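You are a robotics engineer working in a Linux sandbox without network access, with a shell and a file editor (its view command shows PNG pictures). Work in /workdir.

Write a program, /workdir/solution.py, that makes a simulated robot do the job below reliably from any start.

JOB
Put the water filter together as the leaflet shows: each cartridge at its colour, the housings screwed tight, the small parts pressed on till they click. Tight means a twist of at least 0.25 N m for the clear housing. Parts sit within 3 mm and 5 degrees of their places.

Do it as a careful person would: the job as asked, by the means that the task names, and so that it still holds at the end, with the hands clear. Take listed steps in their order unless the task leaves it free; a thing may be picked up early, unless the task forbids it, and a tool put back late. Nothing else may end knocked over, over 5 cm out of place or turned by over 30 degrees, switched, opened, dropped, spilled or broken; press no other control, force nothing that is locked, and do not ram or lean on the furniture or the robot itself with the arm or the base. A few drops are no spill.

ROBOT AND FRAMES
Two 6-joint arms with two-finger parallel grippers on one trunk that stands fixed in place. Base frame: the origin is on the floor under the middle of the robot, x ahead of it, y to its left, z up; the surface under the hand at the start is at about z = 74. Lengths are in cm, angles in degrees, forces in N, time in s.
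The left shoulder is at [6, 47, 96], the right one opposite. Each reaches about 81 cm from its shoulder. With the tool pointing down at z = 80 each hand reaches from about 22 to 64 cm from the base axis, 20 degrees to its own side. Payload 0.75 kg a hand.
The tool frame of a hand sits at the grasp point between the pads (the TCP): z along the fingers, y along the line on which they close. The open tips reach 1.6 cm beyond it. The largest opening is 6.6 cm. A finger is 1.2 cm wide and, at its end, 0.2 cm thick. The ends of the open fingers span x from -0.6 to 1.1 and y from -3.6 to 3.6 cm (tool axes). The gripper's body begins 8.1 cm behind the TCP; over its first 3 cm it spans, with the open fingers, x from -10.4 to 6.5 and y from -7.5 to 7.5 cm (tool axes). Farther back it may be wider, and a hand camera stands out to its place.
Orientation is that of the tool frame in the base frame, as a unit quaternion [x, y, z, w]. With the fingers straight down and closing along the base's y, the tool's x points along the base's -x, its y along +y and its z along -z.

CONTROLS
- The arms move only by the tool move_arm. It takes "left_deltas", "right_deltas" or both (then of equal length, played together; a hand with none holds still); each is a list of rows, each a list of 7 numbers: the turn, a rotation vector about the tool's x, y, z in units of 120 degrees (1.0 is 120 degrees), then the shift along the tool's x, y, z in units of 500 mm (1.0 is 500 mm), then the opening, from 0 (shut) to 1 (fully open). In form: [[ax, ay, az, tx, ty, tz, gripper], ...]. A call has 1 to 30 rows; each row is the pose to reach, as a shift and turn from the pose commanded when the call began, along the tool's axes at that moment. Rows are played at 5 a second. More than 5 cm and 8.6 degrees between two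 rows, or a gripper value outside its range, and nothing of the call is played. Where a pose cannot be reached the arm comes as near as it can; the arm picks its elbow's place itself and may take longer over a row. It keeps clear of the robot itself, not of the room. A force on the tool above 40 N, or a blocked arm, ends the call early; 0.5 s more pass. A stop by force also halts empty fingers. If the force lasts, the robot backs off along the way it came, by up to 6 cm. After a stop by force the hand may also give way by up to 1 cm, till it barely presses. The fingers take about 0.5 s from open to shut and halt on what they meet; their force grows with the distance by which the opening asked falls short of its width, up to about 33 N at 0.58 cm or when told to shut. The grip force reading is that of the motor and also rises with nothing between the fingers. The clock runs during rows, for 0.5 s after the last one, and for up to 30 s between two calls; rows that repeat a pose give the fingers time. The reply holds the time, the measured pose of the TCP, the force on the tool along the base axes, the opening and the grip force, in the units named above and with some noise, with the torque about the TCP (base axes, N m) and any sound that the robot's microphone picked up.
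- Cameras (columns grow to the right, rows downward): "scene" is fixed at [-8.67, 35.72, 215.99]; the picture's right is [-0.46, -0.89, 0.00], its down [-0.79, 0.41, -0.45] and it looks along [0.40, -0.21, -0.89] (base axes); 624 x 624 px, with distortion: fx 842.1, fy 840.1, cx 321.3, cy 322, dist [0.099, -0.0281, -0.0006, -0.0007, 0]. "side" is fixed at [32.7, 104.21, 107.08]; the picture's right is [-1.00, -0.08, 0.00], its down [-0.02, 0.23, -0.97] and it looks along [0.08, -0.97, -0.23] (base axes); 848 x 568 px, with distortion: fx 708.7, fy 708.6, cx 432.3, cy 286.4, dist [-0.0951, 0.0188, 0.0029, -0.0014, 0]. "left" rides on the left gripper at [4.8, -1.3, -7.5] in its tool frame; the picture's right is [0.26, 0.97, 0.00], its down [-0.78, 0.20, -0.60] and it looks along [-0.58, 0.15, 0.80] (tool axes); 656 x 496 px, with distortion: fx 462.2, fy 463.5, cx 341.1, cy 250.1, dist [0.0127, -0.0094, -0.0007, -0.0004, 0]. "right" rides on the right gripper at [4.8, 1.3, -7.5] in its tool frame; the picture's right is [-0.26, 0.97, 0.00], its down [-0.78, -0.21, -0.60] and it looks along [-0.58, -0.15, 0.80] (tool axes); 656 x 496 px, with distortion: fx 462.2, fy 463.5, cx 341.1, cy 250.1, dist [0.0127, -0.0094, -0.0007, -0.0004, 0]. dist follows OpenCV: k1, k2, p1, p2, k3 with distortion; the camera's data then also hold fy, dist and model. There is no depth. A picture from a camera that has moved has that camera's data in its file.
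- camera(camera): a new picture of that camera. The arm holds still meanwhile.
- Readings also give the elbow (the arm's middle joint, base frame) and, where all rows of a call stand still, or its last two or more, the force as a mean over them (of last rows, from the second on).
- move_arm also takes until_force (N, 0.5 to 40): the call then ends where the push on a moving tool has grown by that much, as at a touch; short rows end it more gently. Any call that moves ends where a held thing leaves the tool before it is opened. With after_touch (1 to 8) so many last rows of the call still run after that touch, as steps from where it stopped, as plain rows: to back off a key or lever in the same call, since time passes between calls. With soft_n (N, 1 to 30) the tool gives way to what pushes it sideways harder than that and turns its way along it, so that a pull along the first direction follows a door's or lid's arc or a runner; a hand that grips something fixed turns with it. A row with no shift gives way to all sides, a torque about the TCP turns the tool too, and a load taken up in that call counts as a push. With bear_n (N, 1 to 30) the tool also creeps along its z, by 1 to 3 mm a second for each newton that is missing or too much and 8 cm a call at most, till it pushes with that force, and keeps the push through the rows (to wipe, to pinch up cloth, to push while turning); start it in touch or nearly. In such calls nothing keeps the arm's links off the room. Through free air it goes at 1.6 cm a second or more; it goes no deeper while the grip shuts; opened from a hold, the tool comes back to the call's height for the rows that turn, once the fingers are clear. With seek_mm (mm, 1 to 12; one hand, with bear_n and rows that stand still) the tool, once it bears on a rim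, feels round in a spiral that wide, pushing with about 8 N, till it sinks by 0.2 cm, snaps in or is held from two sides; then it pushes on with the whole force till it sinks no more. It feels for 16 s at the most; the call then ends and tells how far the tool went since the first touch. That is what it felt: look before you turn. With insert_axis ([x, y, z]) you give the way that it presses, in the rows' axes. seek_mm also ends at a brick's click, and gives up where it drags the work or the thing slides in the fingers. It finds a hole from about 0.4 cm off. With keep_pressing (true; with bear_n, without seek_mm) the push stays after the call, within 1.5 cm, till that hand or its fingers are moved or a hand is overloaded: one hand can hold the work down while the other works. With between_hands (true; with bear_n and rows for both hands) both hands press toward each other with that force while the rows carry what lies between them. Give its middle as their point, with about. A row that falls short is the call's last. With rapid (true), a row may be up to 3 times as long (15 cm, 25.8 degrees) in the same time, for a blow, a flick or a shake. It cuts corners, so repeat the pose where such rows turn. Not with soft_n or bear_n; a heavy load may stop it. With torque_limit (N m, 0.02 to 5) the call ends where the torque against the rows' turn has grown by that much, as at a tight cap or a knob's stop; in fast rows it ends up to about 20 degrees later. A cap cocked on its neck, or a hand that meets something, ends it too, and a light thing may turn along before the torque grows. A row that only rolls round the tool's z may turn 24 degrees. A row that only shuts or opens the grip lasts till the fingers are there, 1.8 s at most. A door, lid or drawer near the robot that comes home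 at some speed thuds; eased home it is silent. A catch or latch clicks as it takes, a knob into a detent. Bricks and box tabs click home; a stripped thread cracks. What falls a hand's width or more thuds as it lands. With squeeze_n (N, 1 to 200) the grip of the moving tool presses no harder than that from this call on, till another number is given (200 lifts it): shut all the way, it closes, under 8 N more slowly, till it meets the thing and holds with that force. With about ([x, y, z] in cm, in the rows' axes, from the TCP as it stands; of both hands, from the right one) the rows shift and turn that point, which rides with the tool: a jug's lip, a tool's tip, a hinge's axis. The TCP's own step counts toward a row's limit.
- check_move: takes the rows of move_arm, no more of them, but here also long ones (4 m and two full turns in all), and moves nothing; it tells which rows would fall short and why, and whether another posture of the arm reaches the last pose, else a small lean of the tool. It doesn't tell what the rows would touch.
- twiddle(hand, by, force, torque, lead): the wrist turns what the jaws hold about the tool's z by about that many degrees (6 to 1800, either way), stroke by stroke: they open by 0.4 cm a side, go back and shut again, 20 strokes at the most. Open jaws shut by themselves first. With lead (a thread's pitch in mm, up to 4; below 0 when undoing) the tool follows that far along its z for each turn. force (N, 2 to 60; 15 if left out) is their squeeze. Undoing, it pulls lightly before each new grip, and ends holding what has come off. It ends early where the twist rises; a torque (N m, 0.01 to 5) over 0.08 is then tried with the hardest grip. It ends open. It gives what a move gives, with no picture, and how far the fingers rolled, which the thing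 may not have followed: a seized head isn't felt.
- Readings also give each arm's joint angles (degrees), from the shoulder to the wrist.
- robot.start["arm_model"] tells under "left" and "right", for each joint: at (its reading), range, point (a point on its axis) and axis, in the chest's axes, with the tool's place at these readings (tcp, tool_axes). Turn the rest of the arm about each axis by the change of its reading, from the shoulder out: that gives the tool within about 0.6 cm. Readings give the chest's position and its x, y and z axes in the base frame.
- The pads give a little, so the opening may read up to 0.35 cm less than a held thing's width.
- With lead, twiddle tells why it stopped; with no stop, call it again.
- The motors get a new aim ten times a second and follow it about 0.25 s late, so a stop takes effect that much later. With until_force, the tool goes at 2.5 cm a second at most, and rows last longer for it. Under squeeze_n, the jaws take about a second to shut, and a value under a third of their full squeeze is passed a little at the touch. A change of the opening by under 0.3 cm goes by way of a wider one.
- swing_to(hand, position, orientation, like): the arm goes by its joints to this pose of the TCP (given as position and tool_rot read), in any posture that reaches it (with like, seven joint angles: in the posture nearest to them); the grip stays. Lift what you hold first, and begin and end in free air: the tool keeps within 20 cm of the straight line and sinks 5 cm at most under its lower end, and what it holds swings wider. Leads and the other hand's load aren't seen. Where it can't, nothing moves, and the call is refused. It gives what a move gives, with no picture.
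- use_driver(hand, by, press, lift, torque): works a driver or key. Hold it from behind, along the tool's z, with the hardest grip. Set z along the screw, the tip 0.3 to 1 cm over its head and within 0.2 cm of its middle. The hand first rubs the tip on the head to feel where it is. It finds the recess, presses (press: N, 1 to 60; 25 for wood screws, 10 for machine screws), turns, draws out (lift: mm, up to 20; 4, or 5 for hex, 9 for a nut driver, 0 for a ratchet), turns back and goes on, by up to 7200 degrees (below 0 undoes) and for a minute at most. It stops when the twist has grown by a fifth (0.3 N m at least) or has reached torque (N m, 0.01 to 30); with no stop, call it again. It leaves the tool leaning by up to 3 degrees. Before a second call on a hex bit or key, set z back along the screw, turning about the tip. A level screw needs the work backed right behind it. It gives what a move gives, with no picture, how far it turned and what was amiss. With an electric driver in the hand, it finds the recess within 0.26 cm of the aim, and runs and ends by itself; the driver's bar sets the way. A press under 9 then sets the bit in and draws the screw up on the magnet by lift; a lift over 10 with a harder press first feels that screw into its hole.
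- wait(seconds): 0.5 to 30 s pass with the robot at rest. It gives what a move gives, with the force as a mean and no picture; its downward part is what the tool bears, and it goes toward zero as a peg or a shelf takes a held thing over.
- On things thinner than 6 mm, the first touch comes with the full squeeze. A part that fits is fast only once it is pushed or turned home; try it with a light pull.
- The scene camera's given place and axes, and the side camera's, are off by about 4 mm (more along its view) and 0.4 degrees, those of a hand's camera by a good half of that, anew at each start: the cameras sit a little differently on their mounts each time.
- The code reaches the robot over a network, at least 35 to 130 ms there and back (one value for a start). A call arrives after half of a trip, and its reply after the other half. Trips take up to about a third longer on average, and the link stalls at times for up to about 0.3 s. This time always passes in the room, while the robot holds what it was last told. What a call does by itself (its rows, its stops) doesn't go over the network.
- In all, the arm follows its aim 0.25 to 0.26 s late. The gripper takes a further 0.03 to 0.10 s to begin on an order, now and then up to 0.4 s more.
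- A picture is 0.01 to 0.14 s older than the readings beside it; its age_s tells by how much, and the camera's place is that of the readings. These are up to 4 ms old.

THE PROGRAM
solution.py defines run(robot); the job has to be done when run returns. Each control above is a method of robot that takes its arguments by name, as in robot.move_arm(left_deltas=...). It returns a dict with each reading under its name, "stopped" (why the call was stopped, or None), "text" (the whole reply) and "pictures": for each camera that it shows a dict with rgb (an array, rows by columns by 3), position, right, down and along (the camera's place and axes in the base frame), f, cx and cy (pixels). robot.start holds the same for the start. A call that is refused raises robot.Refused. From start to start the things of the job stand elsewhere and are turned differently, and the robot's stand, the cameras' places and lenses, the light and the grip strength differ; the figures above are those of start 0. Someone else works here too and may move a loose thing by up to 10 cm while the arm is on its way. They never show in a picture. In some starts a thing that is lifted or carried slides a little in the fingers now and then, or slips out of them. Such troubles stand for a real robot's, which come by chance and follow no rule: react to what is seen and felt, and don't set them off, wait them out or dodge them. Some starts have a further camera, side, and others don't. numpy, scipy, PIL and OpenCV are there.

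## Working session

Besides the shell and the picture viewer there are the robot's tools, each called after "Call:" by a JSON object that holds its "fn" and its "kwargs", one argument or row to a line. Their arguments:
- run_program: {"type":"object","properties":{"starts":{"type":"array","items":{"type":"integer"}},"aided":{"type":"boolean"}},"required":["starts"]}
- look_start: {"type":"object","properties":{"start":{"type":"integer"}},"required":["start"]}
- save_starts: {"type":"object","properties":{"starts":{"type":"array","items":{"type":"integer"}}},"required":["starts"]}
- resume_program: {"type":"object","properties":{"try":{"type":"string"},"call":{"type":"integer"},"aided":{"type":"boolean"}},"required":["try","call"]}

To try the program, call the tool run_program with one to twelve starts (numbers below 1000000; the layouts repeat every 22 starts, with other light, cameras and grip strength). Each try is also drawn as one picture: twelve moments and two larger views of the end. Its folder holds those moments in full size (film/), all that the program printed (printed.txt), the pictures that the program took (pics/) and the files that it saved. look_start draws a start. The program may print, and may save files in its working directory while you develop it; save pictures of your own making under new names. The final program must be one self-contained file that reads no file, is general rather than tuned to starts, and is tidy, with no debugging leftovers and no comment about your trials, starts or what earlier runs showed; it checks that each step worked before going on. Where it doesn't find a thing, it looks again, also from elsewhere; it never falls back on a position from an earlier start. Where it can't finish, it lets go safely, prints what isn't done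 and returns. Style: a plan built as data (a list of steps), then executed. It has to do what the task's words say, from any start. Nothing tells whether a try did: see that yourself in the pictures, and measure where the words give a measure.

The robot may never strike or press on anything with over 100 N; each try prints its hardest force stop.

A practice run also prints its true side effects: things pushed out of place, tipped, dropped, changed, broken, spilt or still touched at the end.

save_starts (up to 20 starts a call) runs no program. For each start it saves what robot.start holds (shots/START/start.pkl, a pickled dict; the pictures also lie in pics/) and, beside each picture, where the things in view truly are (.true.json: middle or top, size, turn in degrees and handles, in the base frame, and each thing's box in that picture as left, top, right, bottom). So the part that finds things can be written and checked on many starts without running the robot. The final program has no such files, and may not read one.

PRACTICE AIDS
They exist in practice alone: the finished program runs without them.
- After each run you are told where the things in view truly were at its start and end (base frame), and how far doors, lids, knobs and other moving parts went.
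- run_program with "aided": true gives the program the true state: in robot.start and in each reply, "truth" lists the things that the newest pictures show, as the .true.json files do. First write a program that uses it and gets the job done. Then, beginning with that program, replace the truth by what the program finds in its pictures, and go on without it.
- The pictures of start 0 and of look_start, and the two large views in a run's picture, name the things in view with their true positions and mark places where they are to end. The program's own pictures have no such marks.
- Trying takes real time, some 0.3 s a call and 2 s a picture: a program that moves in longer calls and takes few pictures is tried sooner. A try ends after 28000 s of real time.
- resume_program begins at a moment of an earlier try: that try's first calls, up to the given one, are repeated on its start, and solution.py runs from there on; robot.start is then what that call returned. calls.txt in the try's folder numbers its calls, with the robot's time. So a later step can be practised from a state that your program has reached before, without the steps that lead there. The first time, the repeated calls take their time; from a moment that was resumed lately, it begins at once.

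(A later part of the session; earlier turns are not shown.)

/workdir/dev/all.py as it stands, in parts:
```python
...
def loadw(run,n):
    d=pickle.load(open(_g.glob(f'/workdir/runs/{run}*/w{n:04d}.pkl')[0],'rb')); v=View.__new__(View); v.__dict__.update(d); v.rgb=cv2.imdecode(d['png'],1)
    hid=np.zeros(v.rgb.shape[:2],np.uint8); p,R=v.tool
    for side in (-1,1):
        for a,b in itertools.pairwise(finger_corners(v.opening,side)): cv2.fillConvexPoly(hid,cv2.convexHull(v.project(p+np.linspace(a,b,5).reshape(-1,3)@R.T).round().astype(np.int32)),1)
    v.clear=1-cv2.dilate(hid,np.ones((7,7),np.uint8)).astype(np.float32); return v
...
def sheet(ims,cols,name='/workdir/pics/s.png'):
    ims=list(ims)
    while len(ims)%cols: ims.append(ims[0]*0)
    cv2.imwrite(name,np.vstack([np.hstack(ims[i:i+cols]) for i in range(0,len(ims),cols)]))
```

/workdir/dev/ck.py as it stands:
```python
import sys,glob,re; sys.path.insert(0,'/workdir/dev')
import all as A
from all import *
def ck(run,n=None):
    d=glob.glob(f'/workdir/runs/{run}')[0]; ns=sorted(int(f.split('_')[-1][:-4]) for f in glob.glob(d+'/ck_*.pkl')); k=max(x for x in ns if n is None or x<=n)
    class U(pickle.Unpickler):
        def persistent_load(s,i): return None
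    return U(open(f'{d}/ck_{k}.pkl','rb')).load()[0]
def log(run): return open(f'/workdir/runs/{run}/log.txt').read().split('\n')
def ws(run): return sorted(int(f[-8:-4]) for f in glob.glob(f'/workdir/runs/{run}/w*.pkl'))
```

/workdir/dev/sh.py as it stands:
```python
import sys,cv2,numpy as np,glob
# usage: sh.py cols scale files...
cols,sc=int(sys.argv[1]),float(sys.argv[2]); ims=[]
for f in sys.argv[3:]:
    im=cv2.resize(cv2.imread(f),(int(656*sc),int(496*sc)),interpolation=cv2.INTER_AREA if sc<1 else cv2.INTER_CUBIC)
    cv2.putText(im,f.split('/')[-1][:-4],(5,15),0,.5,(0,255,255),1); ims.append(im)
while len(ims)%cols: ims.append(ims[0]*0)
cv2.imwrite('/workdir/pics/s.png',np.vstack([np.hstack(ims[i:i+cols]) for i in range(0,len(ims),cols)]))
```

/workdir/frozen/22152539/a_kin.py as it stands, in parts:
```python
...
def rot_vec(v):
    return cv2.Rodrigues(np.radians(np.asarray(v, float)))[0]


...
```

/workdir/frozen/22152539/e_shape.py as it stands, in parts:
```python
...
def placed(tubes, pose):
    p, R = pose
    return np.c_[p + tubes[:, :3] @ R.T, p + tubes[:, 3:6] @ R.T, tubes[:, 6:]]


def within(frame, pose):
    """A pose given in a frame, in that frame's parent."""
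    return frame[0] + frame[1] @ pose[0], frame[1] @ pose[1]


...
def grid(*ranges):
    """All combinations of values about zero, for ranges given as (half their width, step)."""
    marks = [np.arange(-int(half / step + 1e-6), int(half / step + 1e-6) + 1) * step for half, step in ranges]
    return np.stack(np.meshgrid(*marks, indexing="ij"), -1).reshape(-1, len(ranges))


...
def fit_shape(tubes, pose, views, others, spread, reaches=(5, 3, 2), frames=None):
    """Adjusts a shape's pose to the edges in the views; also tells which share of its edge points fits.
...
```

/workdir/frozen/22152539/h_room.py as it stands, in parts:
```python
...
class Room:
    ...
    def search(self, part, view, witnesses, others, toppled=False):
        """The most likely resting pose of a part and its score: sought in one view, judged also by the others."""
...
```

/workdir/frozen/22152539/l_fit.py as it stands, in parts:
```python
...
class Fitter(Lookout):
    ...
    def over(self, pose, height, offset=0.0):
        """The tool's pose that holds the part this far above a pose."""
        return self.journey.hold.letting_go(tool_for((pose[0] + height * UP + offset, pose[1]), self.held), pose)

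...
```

```bash
cd /workdir && awk '/checkpoint.*elbow/{f=1} f' runs/029_start69/log.txt | sed 's/stops so far: [0-9]* *|*//' | grep -v '\] *$^' | cut -c1-130 | awk '/checkpoint.*drain/{exit} 1' | grep "pick\|offer\|press\|heard\|seated\|TROUBLE\|base" | head -50; echo; awk '/checkpoint.*spout/{f=1} f' runs/029_start67/log.txt | cut -c1-130 | awk 'NR<32 || NR>120' | head -120
```

```text
 765 pick green elbow [37.97 12.75 73.83] right 2.30 55 150 10.09 True
 771 base [0.06 -0.01 -0.05] 0.17 0.46
 794 offer [0.00 0.00 0.00] [0.34 0.13 1.16] 1.10 [-4.60 -2.80 5.20]
 803 offer [0.08 0.00 0.00] [0.32 0.03 1.15] 1.10 [-4.80 -1.90 5.40]
 812 offer [-0.07 0.07 0.00] [0.24 0.25 1.19] 1.10 [-1.30 -0.30 0.90]
 818 offer [0.01 -0.12 0.00] [0.04 0.08 0.55] 1.10 [-3.30 -1.10 2.00]
   [820 t=1337.6] heard: snap
 820 press 4 [-0.04 0.04 0.01] [9.00 6.40 4.00] snap
   [821 t=1339.2] heard: pop
 827 base [0.03 0.01 -0.02] -0.10 0.43
 827 seated green elbow [0.02 0.10 -0.03] [-0.00 0.00 0.65] 0.69 0.65
 827 TROUBLE the green elbow sits amiss
 832 pick chrome spout [68.23 -11.75 73.83] right 2.30 55 120 3.86 False
 858 pick green elbow [63.98 -4.03 77.40] right 2.30 61 160 7.33 True
   [871 t=1436.2] heard: snap
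   [872 t=1437.8] heard: pop
 879 offer [0.00 0.00 0.00] [-0.08 0.05 0.36] 1.10 [-4.40 -2.40 1.90]
   [881 t=1446.7] heard: snap
 881 press 4 [-0.09 0.07 -0.03] [2.50 3.60 8.80] snap
   [882 t=1448.3] heard: pop
 888 base [-0.05 0.00 0.04] -0.05 0.48
 888 seated green elbow [-0.01 0.03 -0.02] [-0.00 0.00 0.79] 0.68 0.62
 888 TROUBLE the green elbow sits amiss
 893 pick green elbow [63.99 -4.07 77.45] right 2.30 55 150 7.88 True
   [904 t=1482.0] heard: snap
   [905 t=1483.6] heard: pop
 914 offer [0.00 0.00 0.00] [0.21 0.05 1.13] 1.10 [-5.40 -3.00 5.70]
 920 offer [0.08 0.00 0.00] [0.33 0.02 1.11] 1.10 [-3.60 -1.80 4.30]
 926 offer [-0.07 0.07 0.00] [-0.00 0.16 0.94] 1.10 [-11.90 -10.00 9.40]
 935 offer [0.01 -0.12 0.00] [0.19 0.00 1.14] 1.10 [-5.40 -3.40 6.40]
 944 offer [0.08 0.11 0.00] [0.31 0.11 1.13] 1.10 [-5.30 -3.10 6.60]
 953 offer [-0.15 -0.03 0.00] [-0.18 0.07 0.23] 1.10 [-0.90 -1.20 1.40]
   [955 t=1537.9] heard: snap
 955 press 4 [-0.22 0.01 -0.07] [-0.50 0.30 8.60] snap
 962 base [-0.12 -0.06 -0.01] -0.40 0.44
 962 seated green elbow [-0.03 0.09 0.01] [-0.00 0.00 0.13] 0.67 0.61

== checkpoint 963 t=1586.4 real=2950 ('spout', 'chrome', (13.5, 3.0), 0) mem=328 cpu=138
== checkpoint 963 t=1586.4 real=2950 ('spout', 'chrome', (13.5, 3.0), 0) mem=328 cpu=138
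 963 pick chrome spout [47.05 -37.30 74.27] right 2.30 48 90 2.35 True
 967 locate chrome spout [-0.06 -0.12 -0.09] [-0.00 -0.00 -3.47] 0.58 0.40 1.00
 972 locate chrome spout [0.03 -0.01 -0.01] [-0.00 -0.00 -0.02] 0.50 0.30 0.48
 975 at grasp [-0.07 -0.03 -0.07] [-0.21 0.30 0.25] [2.70 2.10 -2.50]
 976 closed 3.46 3.50 [-0.03 -0.02 -0.08] [-0.20 0.25 0.25]
 978 in hand [0.12 0.07 0.31] [-0.95 8.45 1.19] 0.47 1
 978 next stop 0.89 [59.71 -14.78 77.80] True
 981 in hand [0.01 0.01 0.02] [0.00 0.00 0.00] 0.48 1
 987 offer [0.00 0.00 0.00] [-0.00 0.18 0.81] 1.10 [-2.80 -4.00 4.30]
 990 in hand [-0.01 -0.01 0.05] [0.00 0.00 0.00] 0.49 1
 994 offer [0.08 0.00 0.00] [0.18 0.08 0.68] 1.10 [-1.30 -1.40 2.40]
 996 press 4 [0.18 0.10 0.16] [7.80 3.10 5.90] 
 997 press 8 [0.12 0.10 0.06] [7.90 2.90 11.70] 
 998 press 12 [0.07 0.14 -0.01] [11.00 4.90 15.00] 
 999 press 16 [-0.01 0.18 -0.06] [14.10 6.60 18.50] 
1000 in hand [0.03 -0.13 0.08] [0.00 0.00 0.00] 0.39 1
1000 home? [0.03 0.05 -0.14] [0.04 -0.09 1.00]
1003 in hand [0.07 0.02 0.02] [-0.00 1.39 0.03] 0.45 1
1009 offer [-0.07 0.07 0.00] [0.06 0.26 0.92] 1.10 [-3.60 -3.10 3.60]
1012 in hand [-0.03 -0.02 0.02] [-0.56 -0.75 0.72] 0.53 1
1015 offer [0.01 -0.12 0.00] [0.21 0.00 0.95] 1.10 [-5.90 -4.00 6.30]
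1018 in hand [0.02 0.01 -0.03] [0.00 0.00 0.00] 0.49 1
1024 offer [0.08 0.11 0.00] [0.21 0.31 0.96] 1.10 [-5.30 -3.00 4.20]
1027 in hand [0.01 -0.00 -0.02] [-0.00 -0.00 -0.00] 0.52 1
1031 offer [-0.15 -0.03 0.00] [-0.07 0.18 0.89] 1.10 [-4.50 -2.70 4.00]
1034 in hand [-0.03 -0.00 0.05] [-0.00 0.00 -0.00] 0.51 1
1040 offer [0.14 -0.09 0.00] [0.32 0.11 0.99] 1.10 [-4.10 -3.30 6.00]
1043 in hand [-0.03 -0.01 0.04] [-0.00 0.00 -0.00] 0.50 1
1049 offer [-0.05 0.18 0.00] [0.07 0.25 0.91] 1.10 [-5.50 -4.20 5.00]
```

```bash
cd /workdir && awk '/checkpoint.*spout/{f=1} f' runs/029_start67/log.txt | cut -c1-130 | awk 'NR>=32' | grep -v "in hand" | tail -48; cd runs/029_start67; ls v09[6-9]* v1[12]* | tr '\n' ' '; python ../../dev/sh.py 3 0.65 v0972_locate.jpg v0978_held.jpg v0981_held.jpg v1000_held.jpg v1104_held.jpg v1114_held.jpg
```

```text
1056 offer [-0.10 -0.18 0.00] [-0.04 0.00 0.93] 1.10 [-2.80 -0.80 4.00]
1063 offer [0.21 0.08 0.00] [0.48 0.31 1.03] 1.10 [-5.90 -3.70 6.40]
1072 offer [-0.23 0.09 0.00] [-0.17 0.35 0.86] 1.10 [-3.30 -1.70 2.70]
1081 offer [0.11 -0.24 0.00] [0.23 -0.18 0.94] 1.10 [-5.40 -3.40 5.70]
1090 offer [0.08 0.27 0.00] [0.08 0.33 0.87] 1.10 [-4.70 -4.00 5.10]
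1098 offer [-0.26 -0.15 0.00] [-0.30 -0.10 0.74] 1.10 [-8.90 -5.60 6.10]
1100 press 4 [-0.29 -0.14 0.03] [3.10 1.70 5.10] 
1101 press 8 [-0.34 -0.14 -0.09] [8.10 3.20 9.50] 
1102 press 12 [-0.39 -0.12 -0.15] [8.20 4.10 14.80] 
1103 press 16 [-0.40 -0.10 -0.22] [13.80 6.40 21.10] 
1104 home? [-0.24 -0.16 -0.20] [0.04 -0.08 1.00]
1107 TROUBLE the chrome spout does not go on
1111 next stop 7.56 [35.00 -6.50 74.27] False
1117 set down [0.16 -0.33 -0.20] [-4.20 -1.80 5.60]
1120 pick chrome spout [35.16 -6.83 74.27] right 5.40 34 80 2.64 True
1124 base [-0.36 -0.17 0.12] -1.65 0.52
1128 any slant 0.22
1128 locate chrome spout [-0.07 -7.66 13.44] [17.28 125.31 80.78] 0.22 0.55 0.74
1128 TROUBLE the chrome spout is not where it was
1133 found chrome spout 0.60 ([24.65 -7.55 74.27] [0.00 0.00 1.00] 90.00)
1133 pick chrome spout [24.65 -7.55 74.27] right 5.40 41 80 2.65 True
1137 any slant 0.32
1137 locate chrome spout [-0.05 -4.97 2.84] [-90.65 -3.40 -1.64] 0.32 0.16 0.96
1138 pick chrome spout [24.60 -12.52 77.12] left 2.30 48 20 9.29 False
1143 any slant 0.50
1143 locate chrome spout [0.45 2.84 -0.74] [-8.35 109.31 -8.68] 0.50 0.34 0.74
1144 pick chrome spout [25.05 -9.68 76.38] left 2.30 55 260 12.06 False
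1148 locate chrome spout [-0.05 0.18 -0.09] [1.21 -1.65 0.38] 0.64 0.55 1.00
1153 locate chrome spout [0.02 -0.24 -0.09] [-0.84 0.66 0.63] 0.47 0.46 0.53
1157 at grasp [0.04 -0.16 0.14] [-0.48 -0.14 -0.09] [-2.20 3.70 1.30]
1158 closed 3.48 3.50 [0.11 -0.01 0.09] [-0.25 -0.18 -0.24]
1160 next stop 8.46 [36.50 -6.50 74.27] False
1167 set down [-0.06 0.02 -0.23] [0.10 -0.20 4.50]
1170 pick chrome spout [36.44 -6.48 74.27] right 5.40 41 80 2.66 True
1175 locate chrome spout [-0.29 0.28 -0.03] [0.00 0.00 -14.98] 0.61 0.44 1.00
1176 pick chrome spout [36.15 -6.21 74.24] right 5.40 41 90 2.67 True
1180 locate chrome spout [0.01 0.04 0.01] [0.00 -0.00 -0.86] 0.54 0.55 1.00
1184 locate chrome spout [0.03 -0.01 -0.08] [0.00 0.00 0.93] 0.58 0.50 0.51
1187 at grasp [-0.01 0.04 0.09] [0.09 0.36 -0.13] [1.00 0.30 1.20]
1188 closed 0.78 0.80 [0.06 0.11 0.09] [0.29 0.03 -0.12]
1192 next stop 0.20 [58.96 -15.03 77.92] True
1202 offer [0.00 0.00 0.00] [0.04 -0.01 0.42] 1.10 [1.00 1.10 1.60]
   [1204 t=2056.1] heard: snap
1204 press 4 [-0.15 0.03 -0.22] [6.60 3.60 4.80] snap
1211 base [0.01 -0.03 0.03] -0.30 0.48
1211 seated chrome spout [-0.05 -0.03 -0.12] [0.00 0.00 2.38] 0.69 0.50
== checkpoint 1211 t=2066.0 real=3782 None mem=328 cpu=337
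== end t=2070.5 real=3785
v0961_seated.jpg v0963_seated.jpg v0967_locate.jpg v0972_locate.jpg v0978_held.jpg v0981_held.jpg v0990_held.jpg v1104_held.jpg v1107_held.jpg v1114_held.jpg v1128_locate.jpg v1137_locate.jpg v1143_locate.jpg v1148_locate.jpg v1153_locate.jpg v1160_held.jpg v1164_held.jpg v1175_locate.jpg v1180_locate.jpg v1184_locate.jpg v1192_held.jpg v1196_held.jpg v1209_seated.jpg v1211_seated.jpg 
```

View /workdir/pics/s.png

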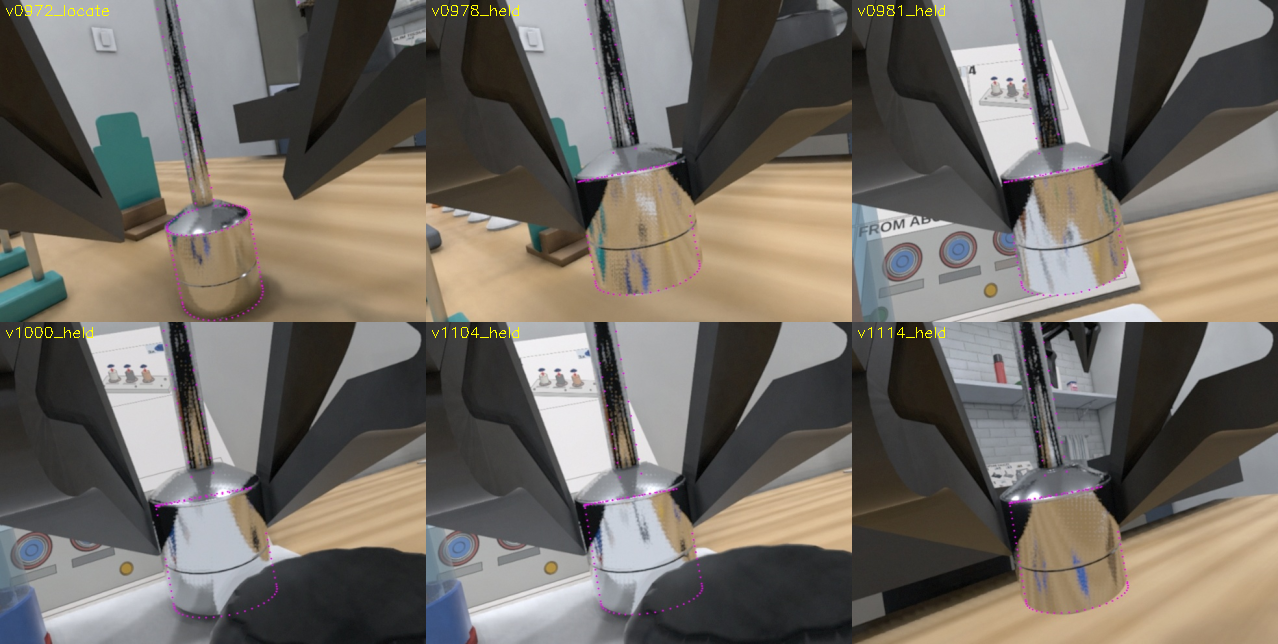

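```bash
cd /workdir && cat > dev/ins.py <<'E'
import re,glob,sys,collections
rows=collections.defaultdict(list)
for f in sorted(glob.glob(f'/workdir/runs/{sys.argv[1]}_*/log.txt')):
    cur=None; run=f.split('/')[-2].split('start')[1]
    for l in list(open(f))+[' 0 pick x y [0] left 0 0 0 0']:
        m=re.search(r' pick \w+ ([\w ]+) \[.*?\] (\w+) ([\d.]+) (-?\d+) ',l)
        if m:
            if cur and cur['o']: rows[cur['k']].append(f"{run}:{cur['o']}{cur['t']}")
            cur=dict(k=(m.group(1),float(m.group(3)),int(m.group(4))),o=0,t='')
        elif cur:
            if ' offer ' in l or 'seal at' in l: cur['o']+=1
            if 'heard:' in l and 'pop' in l and cur['o']: cur['t']+='p'
            if 'TROUBLE' in l and cur['o']: cur['t']+='!'
for k in sorted(rows):
    r=rows[k]; bad=[x for x in r if not x.endswith(':1')]; print(k,len(r),' '.join(bad))
E
python dev/ins.py '02[89]'
```

```text
('cartridge', 5.2, -50) 1 
('cartridge', 5.2, 26) 18 69:2
('cartridge', 5.2, 34) 11 71:2
('cartridge', 5.2, 41) 13 
('cartridge', 5.2, 48) 5 
('cartridge', 5.2, 55) 1 
('cartridge', 5.2, 61) 1 
('cartridge', 6.5, 55) 4 51:3 78:2
('drain cap', 1.3, 18) 1 
('drain cap', 1.3, 26) 7 51:3 52:2
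('drain cap', 1.3, 34) 3 57:2
('drain cap', 1.3, 41) 1 
('drain cap', 1.3, 48) 2 
('drain cap', 1.7, 55) 2 69:2
('elbow', 1.8, 18) 3 
('elbow', 1.8, 26) 7 54:1! 54:1!
('elbow', 1.8, 34) 5 50:2 80:2
('elbow', 2.3, 48) 1 68:4
('elbow', 2.3, 55) 5 68:1p! 68:14! 68:4p! 69:4p! 69:6
('elbow', 2.3, 61) 1 69:1p!
('end cap', 1.7, 26) 9 57:2
('end cap', 1.7, 34) 10 51:2
('end cap', 1.7, 41) 5 
('end cap', 1.7, 48) 2 
('end cap', 1.95, 18) 1 
('end cap', 1.95, 26) 8 77:2
('end cap', 1.95, 34) 8 71:1!
('end cap', 1.95, 41) 7 
('end cap', 1.95, 48) 1 
('end cap', 1.95, 90) 1 82:2!!!
('housing', 7.2, 26) 10 78:2
('housing', 7.2, 34) 15 
('housing', 7.2, 41) 6 
('housing', 7.2, 48) 13 
('housing', 7.2, 61) 1 
('housing', 8.5, 55) 3 
('knob', 1.5, 18) 2 
('knob', 1.5, 26) 8 51:3 68:11
('knob', 1.5, 34) 2 78:2
('knob', 1.5, 41) 2 54:3
('seal', 0.19, 26) 25 
('seal', 0.19, 34) 15 
('seal', 0.19, 41) 10 
('seal', 0.19, 48) 2 
('seal', 0.19, 55) 2 
('spout', 2.3, 48) 3 67:14! 78:4
('spout', 2.3, 55) 1 
('spout', 5.2, 34) 14 51:1! 51:3! 51:3! 51:8! 51:1! 51:3! 51:1! 57:1! 57:7! 57:6! 57:12!!!!! 59:1! 59:2! 59:15!!!!!!
('spout', 5.2, 41) 14 44:1! 44:3! 44:10! 44:14!!!!! 50:3! 50:5! 50:4! 50:4! 50:2! 50:3! 50:5! 51:1! 54:1! 61:8!!!!!!!
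('spout', 5.2, 48) 16 50:2! 52:1! 52:2! 52:7! 52:2! 52:4! 52:9!!! 54:1! 54:1! 54:4! 54:2! 54:2! 54:1! 54:3! 61:1! 61:7
('spout', 5.4, -50) 1 85:2
('spout', 5.4, 34) 1 
('spout', 5.4, 41) 1 
```

```bash
cd /workdir && cat src/e_shape.py | sed -n 1,170p
```

```text
# ---------------------------------------------------------------- shapes in pictures
# A shape is a list of tubes, a row each: one end (3), the other end (3), outer radius, inner radius,
# whether its ends show as edges, and whether it hides what is behind it.

def upright(low, high, outer, inner=0.0, at=(0.0, 0.0), ends=True, opaque=True):
    return [*at, low, *at, high, outer, inner, ends, opaque]


def placed(tubes, pose):
    p, R = pose
    return np.c_[p + tubes[:, :3] @ R.T, p + tubes[:, 3:6] @ R.T, tubes[:, 6:]]


def within(frame, pose):
    """A pose given in a frame, in that frame's parent."""
    return frame[0] + frame[1] @ pose[0], frame[1] @ pose[1]


def relative(frame, pose):
    return frame[1].T @ (pose[0] - frame[0]), frame[1].T @ pose[1]


def differ(a, b, shift, turn):
    """Whether two poses lie farther apart than this."""
    return bool(norm(a[0] - b[0]) > shift or norm(turn_of(a[1] @ b[1].T)) > turn)


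def tool_for(pose, held):
    """The pose of the tool that gives a held part this pose."""
    R = pose[1] @ held[1].T
    return pose[0] - R @ held[0], R


def unit(v):
    return v / (norm(v)[..., None] + 1e-12)


def circle(axis, count):
    """Unit vectors round an axis."""
    first = unit(np.cross(axis, [0.21, 0.97, 0.11]))
    a = np.linspace(0, 2 * np.pi, count, endpoint=False)[:, None]
    return np.cos(a) * first + np.sin(a) * np.cross(axis, first)


def grid(*ranges):
    """All combinations of values about zero, for ranges given as (half their width, step)."""
    marks = [np.arange(-int(half / step + 1e-6), int(half / step + 1e-6) + 1) * step for half, step in ranges]
    return np.stack(np.meshgrid(*marks, indexing="ij"), -1).reshape(-1, len(ranges))


def hidden(points, eye, tubes, skin=0.02):
    """Which points lie behind or in a tube as seen from the eye."""
    tubes = tubes[tubes[:, 9] > 0]
    axis, length = unit(tubes[:, 3:6] - tubes[:, :3]), norm(tubes[:, 3:6] - tubes[:, :3])
    start, way = points[:, None] - tubes[:, :3], (eye - points)[:, None]
    s_along, w_along = (start * axis).sum(-1), (way * axis).sum(-1) + 1e-9
    start, way = start - s_along[..., None] * axis, way - w_along[..., None] * axis
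    ends = np.array([skin - s_along, length - skin - s_along]) / w_along
    speed = (way ** 2).sum(-1) + 1e-9
    nearest = -(start * way).sum(-1) / speed
    gap = ((start + nearest[..., None] * way) ** 2).sum(-1)
    outer, inner = (np.sqrt(np.maximum(r ** 2 - gap, 0) / speed)
                    for r in (tubes[:, 6] - skin, (tubes[:, 7] + skin) * (tubes[:, 7] > 0)))
    enter = np.maximum(np.maximum(ends.min(0), nearest - outer), 0)
    leave = np.minimum(np.minimum(ends.max(0), nearest + outer), 1)
    return ((leave > enter) & ((enter < nearest - inner) | (leave > nearest + inner))).any(1)


def visible(view, points, tubes):
    seen = ((points - view.p) @ view.R[:, 2] > 2) & (view.sample(view.clear, view.project(points)) > 0.99)
    for some in np.array_split(np.flatnonzero(seen), 1 + seen.sum() // 1500):
        seen[some] = ~hidden(points[some], view.p, tubes)
    return seen


def outline(view, tubes, others, spacing=7):
    """Points on the edges of tubes that the view can see, and the edges' directions there."""
    points, tangents = [np.zeros((0, 3))], [np.zeros((0, 3))]
    for tube in tubes:
        a, b, outer, inner = tube[:3], tube[3:6], tube[6], tube[7]
        axis, to_eye = unit(b - a), view.p - (a + b) / 2
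        per_cm = view.focal[0] / norm(to_eye) / spacing
        for radius in (outer, inner)[:int(tube[8]) * (1 + (inner > 0))]:
            round_ = circle(axis, int(np.clip(6.3 * radius * per_cm, 10, 48)))
            if not tube[9]:  # of a clear tube only the contour of the top shows
                round_ = round_[(round_ @ (view.p - b) > radius) != (axis @ (view.p - b) > 0)]
            for end in (a, b) if tube[9] else (b,):
                points.append(end + radius * round_)
                tangents.append(np.cross(axis, round_))
        flat = to_eye - axis * (to_eye @ axis)
        if norm(flat) > outer * 1.05:
            lean = outer / norm(flat)
            count = int(np.clip(norm(b - a) * per_cm, 1, 16))
            spine = a + (b - a) * (np.arange(count)[:, None] + 0.5) / count
            for side in (-1, 1):
                points.append(spine + outer * (lean * unit(flat) + side * np.sqrt(1 - lean ** 2)
                                               * np.cross(axis, unit(flat))))
                tangents.append(np.tile(axis, (count, 1)))
    points, tangents = np.vstack(points), np.vstack(tangents)
    seen = visible(view, points, np.vstack([tubes, others]))
    return points[seen], tangents[seen]


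def skin(tubes, inset=0.0):
    """Points spread over the outside of tubes, or that far inside them."""
    points = []
    for tube in tubes:
        a, b, outer, inner = tube[:3], tube[3:6], tube[6], tube[7]
        round_ = circle(unit(b - a), int(np.clip(6 * outer, 5, 14)))
        count = int(np.ceil(norm(b - a) / 1.5))
        radius = max(outer - inset, (outer + inner) / 2)
        points += [a + (b - a) * (k + 0.5) / count + radius * round_ for k in range(count)]
        points += [end + (outer + inner) / 2 * round_[::2] for end in (a, b)]
    return np.vstack(points)


def edge_scores(view, tubes, others, shifts, blur):
    """How well the edges of the tubes lie on edges of the picture, for each of many shifts."""
    points, tangents = outline(view, tubes, others, 2.5 * blur)
    if len(points) < 5:
        return np.zeros(len(shifts))
    across = view.normals(points, tangents)[1]
    doubled = np.c_[across[:, 0] ** 2 - across[:, 1] ** 2, 2 * across[:, 0] * across[:, 1]]
    every = len(points) // 120 + 1
    pixels = view.project(points[::every] + shifts[:, None])
    low = np.clip(pixels.min((0, 1)).astype(int) - 12, 0, view.size - 2)
    high = np.clip(pixels.max((0, 1)).astype(int) + 12, low + 2, view.size)
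    grain = cv2.GaussianBlur(view.grain[low[1]:high[1], low[0]:high[0]], (0, 0), blur)
    return (view.sample(grain, pixels - low) * doubled[::every]).sum((1, 2)) / (pixels.shape[1] + 4)


def colour_scores(view, tubes, others, shifts, colour):
    """How much of the tubes has their colour in the picture, for each of many shifts; 0.5 where none shows."""
    points = skin(tubes, 0.2)
    points = points[visible(view, points, others)]
    points = points[::len(points) // 30 + 1]
    if len(points) < 3:
        return np.full(len(shifts), 0.5)
    return view.likeness(colour, view.project(points + shifts[:, None])).mean(1)


def fit_shape(tubes, pose, views, others, spread, reaches=(5, 3, 2), frames=None):
    """Adjusts a shape's pose to the edges in the views; also tells which share of its edge points fits.
    With frames, the pose is in a frame that stood elsewhere in each view, such as a tool's.
    A shape that is mostly clear goes by its tint alone."""
    x, spread, tinted = np.zeros(6), np.array(spread, float), tubes[:, 9].mean() < 0.3
    frames = frames or [ORIGIN] * len(views)
    for reach in reaches:
        marks = []
        for view, frame in zip(views, frames):
            p, R = within(frame, moved_by(pose, x))
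            points, tangents = outline(view, placed(tubes, (p, R)), others)
            if len(points):
                pixels, across = view.normals(points, tangents)
                found, weights = view.edges(pixels, across, reach, view.tints if tinted else view.tones)
                marks.append((view, frame, (points - p) @ R, pixels + across * found[:, None], across, weights))
        if not marks:
            return pose, 0.0

        def misses(x):
            return np.concatenate([((view.project(p + points @ R.T) - pixels) * across).sum(1)
                                   for view, frame, points, pixels, across, _ in marks
                                   for p, R in [within(frame, moved_by(pose, x))]])

        weights = np.concatenate([mark[-1] for mark in marks])
        x, _ = refine(misses, weights * 0.3, x, np.zeros(6), spread, reach * 0.6)
    return moved_by(pose, x), float((weights * (np.abs(misses(x)) < 1.2)).sum() / (len(weights) + 12))
```

```bash
cd /workdir && for s in 68 69 78 80 85; do echo "## $s"; awk '/checkpoint.*spout/{f=1} f' runs/029_start$s/log.txt | grep "pick\|in hand\|seated\|press" | cut -c1-110 | head -9; done; cat > /tmp/sp.py <<'E'
from ck import *
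S=SHAPES['spout']
ims=[]
for run,n in (('029_start67',978),('029_start67',981),('029_start67',1114)):
    v=loadw(run,n); p,R=v.held; pad=np.array([.3,0,.9]); out=[]
    for pitch in range(-20,21,4):
        T=rot_vec([0,pitch,0]); best=(0,)
        for d in grid((.3,.3),(0,1),(.3,.3)):
            pose=pad+d+T@(p-pad),T@R
            ch,sh=fit_shape(S,ORIGIN,[v],NOTHING,[.15,.15,.15,.01,.01,.01],(10,6,4,3,2),[within(v.tool,pose)])
            best=max(best,(sh,within(pose,ch)),key=lambda b:b[0])
        out.append((pitch,*best))
    print(run,n,' '.join(f'{a}:{b:.2f}' for a,b,_ in out))
    if n==981:
        for a,b,h in out[2:8]:
            im=over(v,[placed(S,within(v.tool,h))],'')[0:480,200:460]; im=cv2.resize(im,None,fx=1.6,fy=1.6); cv2.putText(im,f'{a}',(5,20),0,.7,(0,255,255),2); ims.append(im)
sheet(ims[0:6:2]+ims[3:4],4)
E
dev/py /tmp/sp.py
```

```text
## 68
1525 pick chrome spout [46.72 1.02 74.06] left 2.30 55 220 5.58 True
1541 in hand [-0.14 -0.06 0.20] [0.43 1.32 -0.60] 0.69 1
1545 in hand [0.08 0.10 -0.10] [-0.00 0.00 -0.00] 0.73 1
1549 press 4 [0.17 -0.01 0.07] [8.90 -2.90 3.30] 
1550 press 8 [0.11 0.03 -0.10] [11.10 -3.80 7.50] snap
1557 seated chrome spout [0.00 -0.05 -0.01] [0.00 0.00 0.33] 0.53 0.54
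## 69
1085 pick chrome spout [29.18 -3.40 73.83] left 5.40 34 280 2.74 True
1099 in hand [-0.01 -0.03 -0.03] [-0.00 0.00 -0.00] 0.76 1
1102 in hand [0.00 -0.00 -0.02] [-0.00 0.00 0.00] 0.70 1
1106 press 4 [0.02 -0.15 -0.00] [1.50 -0.30 11.50] snap
1113 seated chrome spout [0.02 0.05 0.10] [0.00 0.00 0.19] 0.59 0.52
## 78
 990 pick chrome spout [61.22 -26.98 74.48] right 2.30 48 120 5.53 True
1005 in hand [-0.05 -0.01 -0.22] [0.14 -2.26 -0.15] 0.57 1
1008 in hand [-0.01 -0.01 0.02] [0.00 -0.00 0.00] 0.53 1
1015 in hand [0.00 0.02 0.01] [-0.00 0.00 -0.00] 0.51 1
1024 in hand [0.05 -0.05 0.36] [0.16 4.12 -0.17] 0.57 1
1027 in hand [-0.02 -0.01 0.05] [0.00 0.00 0.00] 0.49 1
1032 press 4 [0.29 -0.10 0.23] [6.60 3.00 5.40] 
1033 press 8 [0.20 -0.17 0.11] [7.30 6.00 9.30] 
1034 press 12 [0.19 -0.20 0.13] [12.30 9.80 13.50] 
## 80
1033 pick chrome spout [49.13 -46.40 74.16] right 2.30 48 90 2.64 True
1047 in hand [-0.11 -0.01 -0.01] [0.62 -3.67 -0.66] 0.54 1
1050 in hand [-0.06 0.02 -0.13] [-0.07 -3.07 0.07] 0.53 1
1058 press 4 [0.12 0.03 0.35] [-1.60 -0.60 10.30] 
1059 press 8 [-0.02 0.05 0.20] [1.20 0.00 12.00] snap
1066 seated chrome spout [-0.03 -0.02 0.02] [0.00 -0.00 -0.14] 0.57 0.54
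## 85
 901 pick chrome spout [40.40 -31.35 74.07] right 2.30 55 140 6.67 True
 917 pick chrome spout [39.88 -31.33 74.02] right 5.40 -50 290 8.19 True
 934 in hand [0.27 -0.14 0.90] [0.94 6.74 1.01] 0.49 2
 938 in hand [-0.03 0.01 0.02] [0.00 -0.00 0.00] 0.39 1
 944 press 4 [0.16 0.15 0.70] [-2.10 -2.30 11.40] 
 945 press 8 [0.05 0.17 0.65] [-0.80 -0.10 17.30] 
 946 press 12 [-0.31 0.02 0.40] [0.70 1.10 21.40] 
 947 press 16 [-0.42 0.04 0.37] [-0.80 -0.90 27.20] 
 948 in hand [0.42 0.04 -0.11] [-0.14 5.96 0.01] 0.42 1
029_start67 978 -20:0.26 -16:0.29 -12:0.34 -8:0.38 -4:0.44 0:0.42 4:0.40 8:0.37 12:0.29 16:0.26 20:0.27
029_start67 981 -20:0.35 -16:0.32 -12:0.34 -8:0.41 -4:0.42 0:0.50 4:0.44 8:0.38 12:0.38 16:0.36 20:0.35
029_start67 1114 -20:0.36 -16:0.35 -12:0.39 -8:0.43 -4:0.44 0:0.42 4:0.38 8:0.36 12:0.32 16:0.29 20:0.25
```

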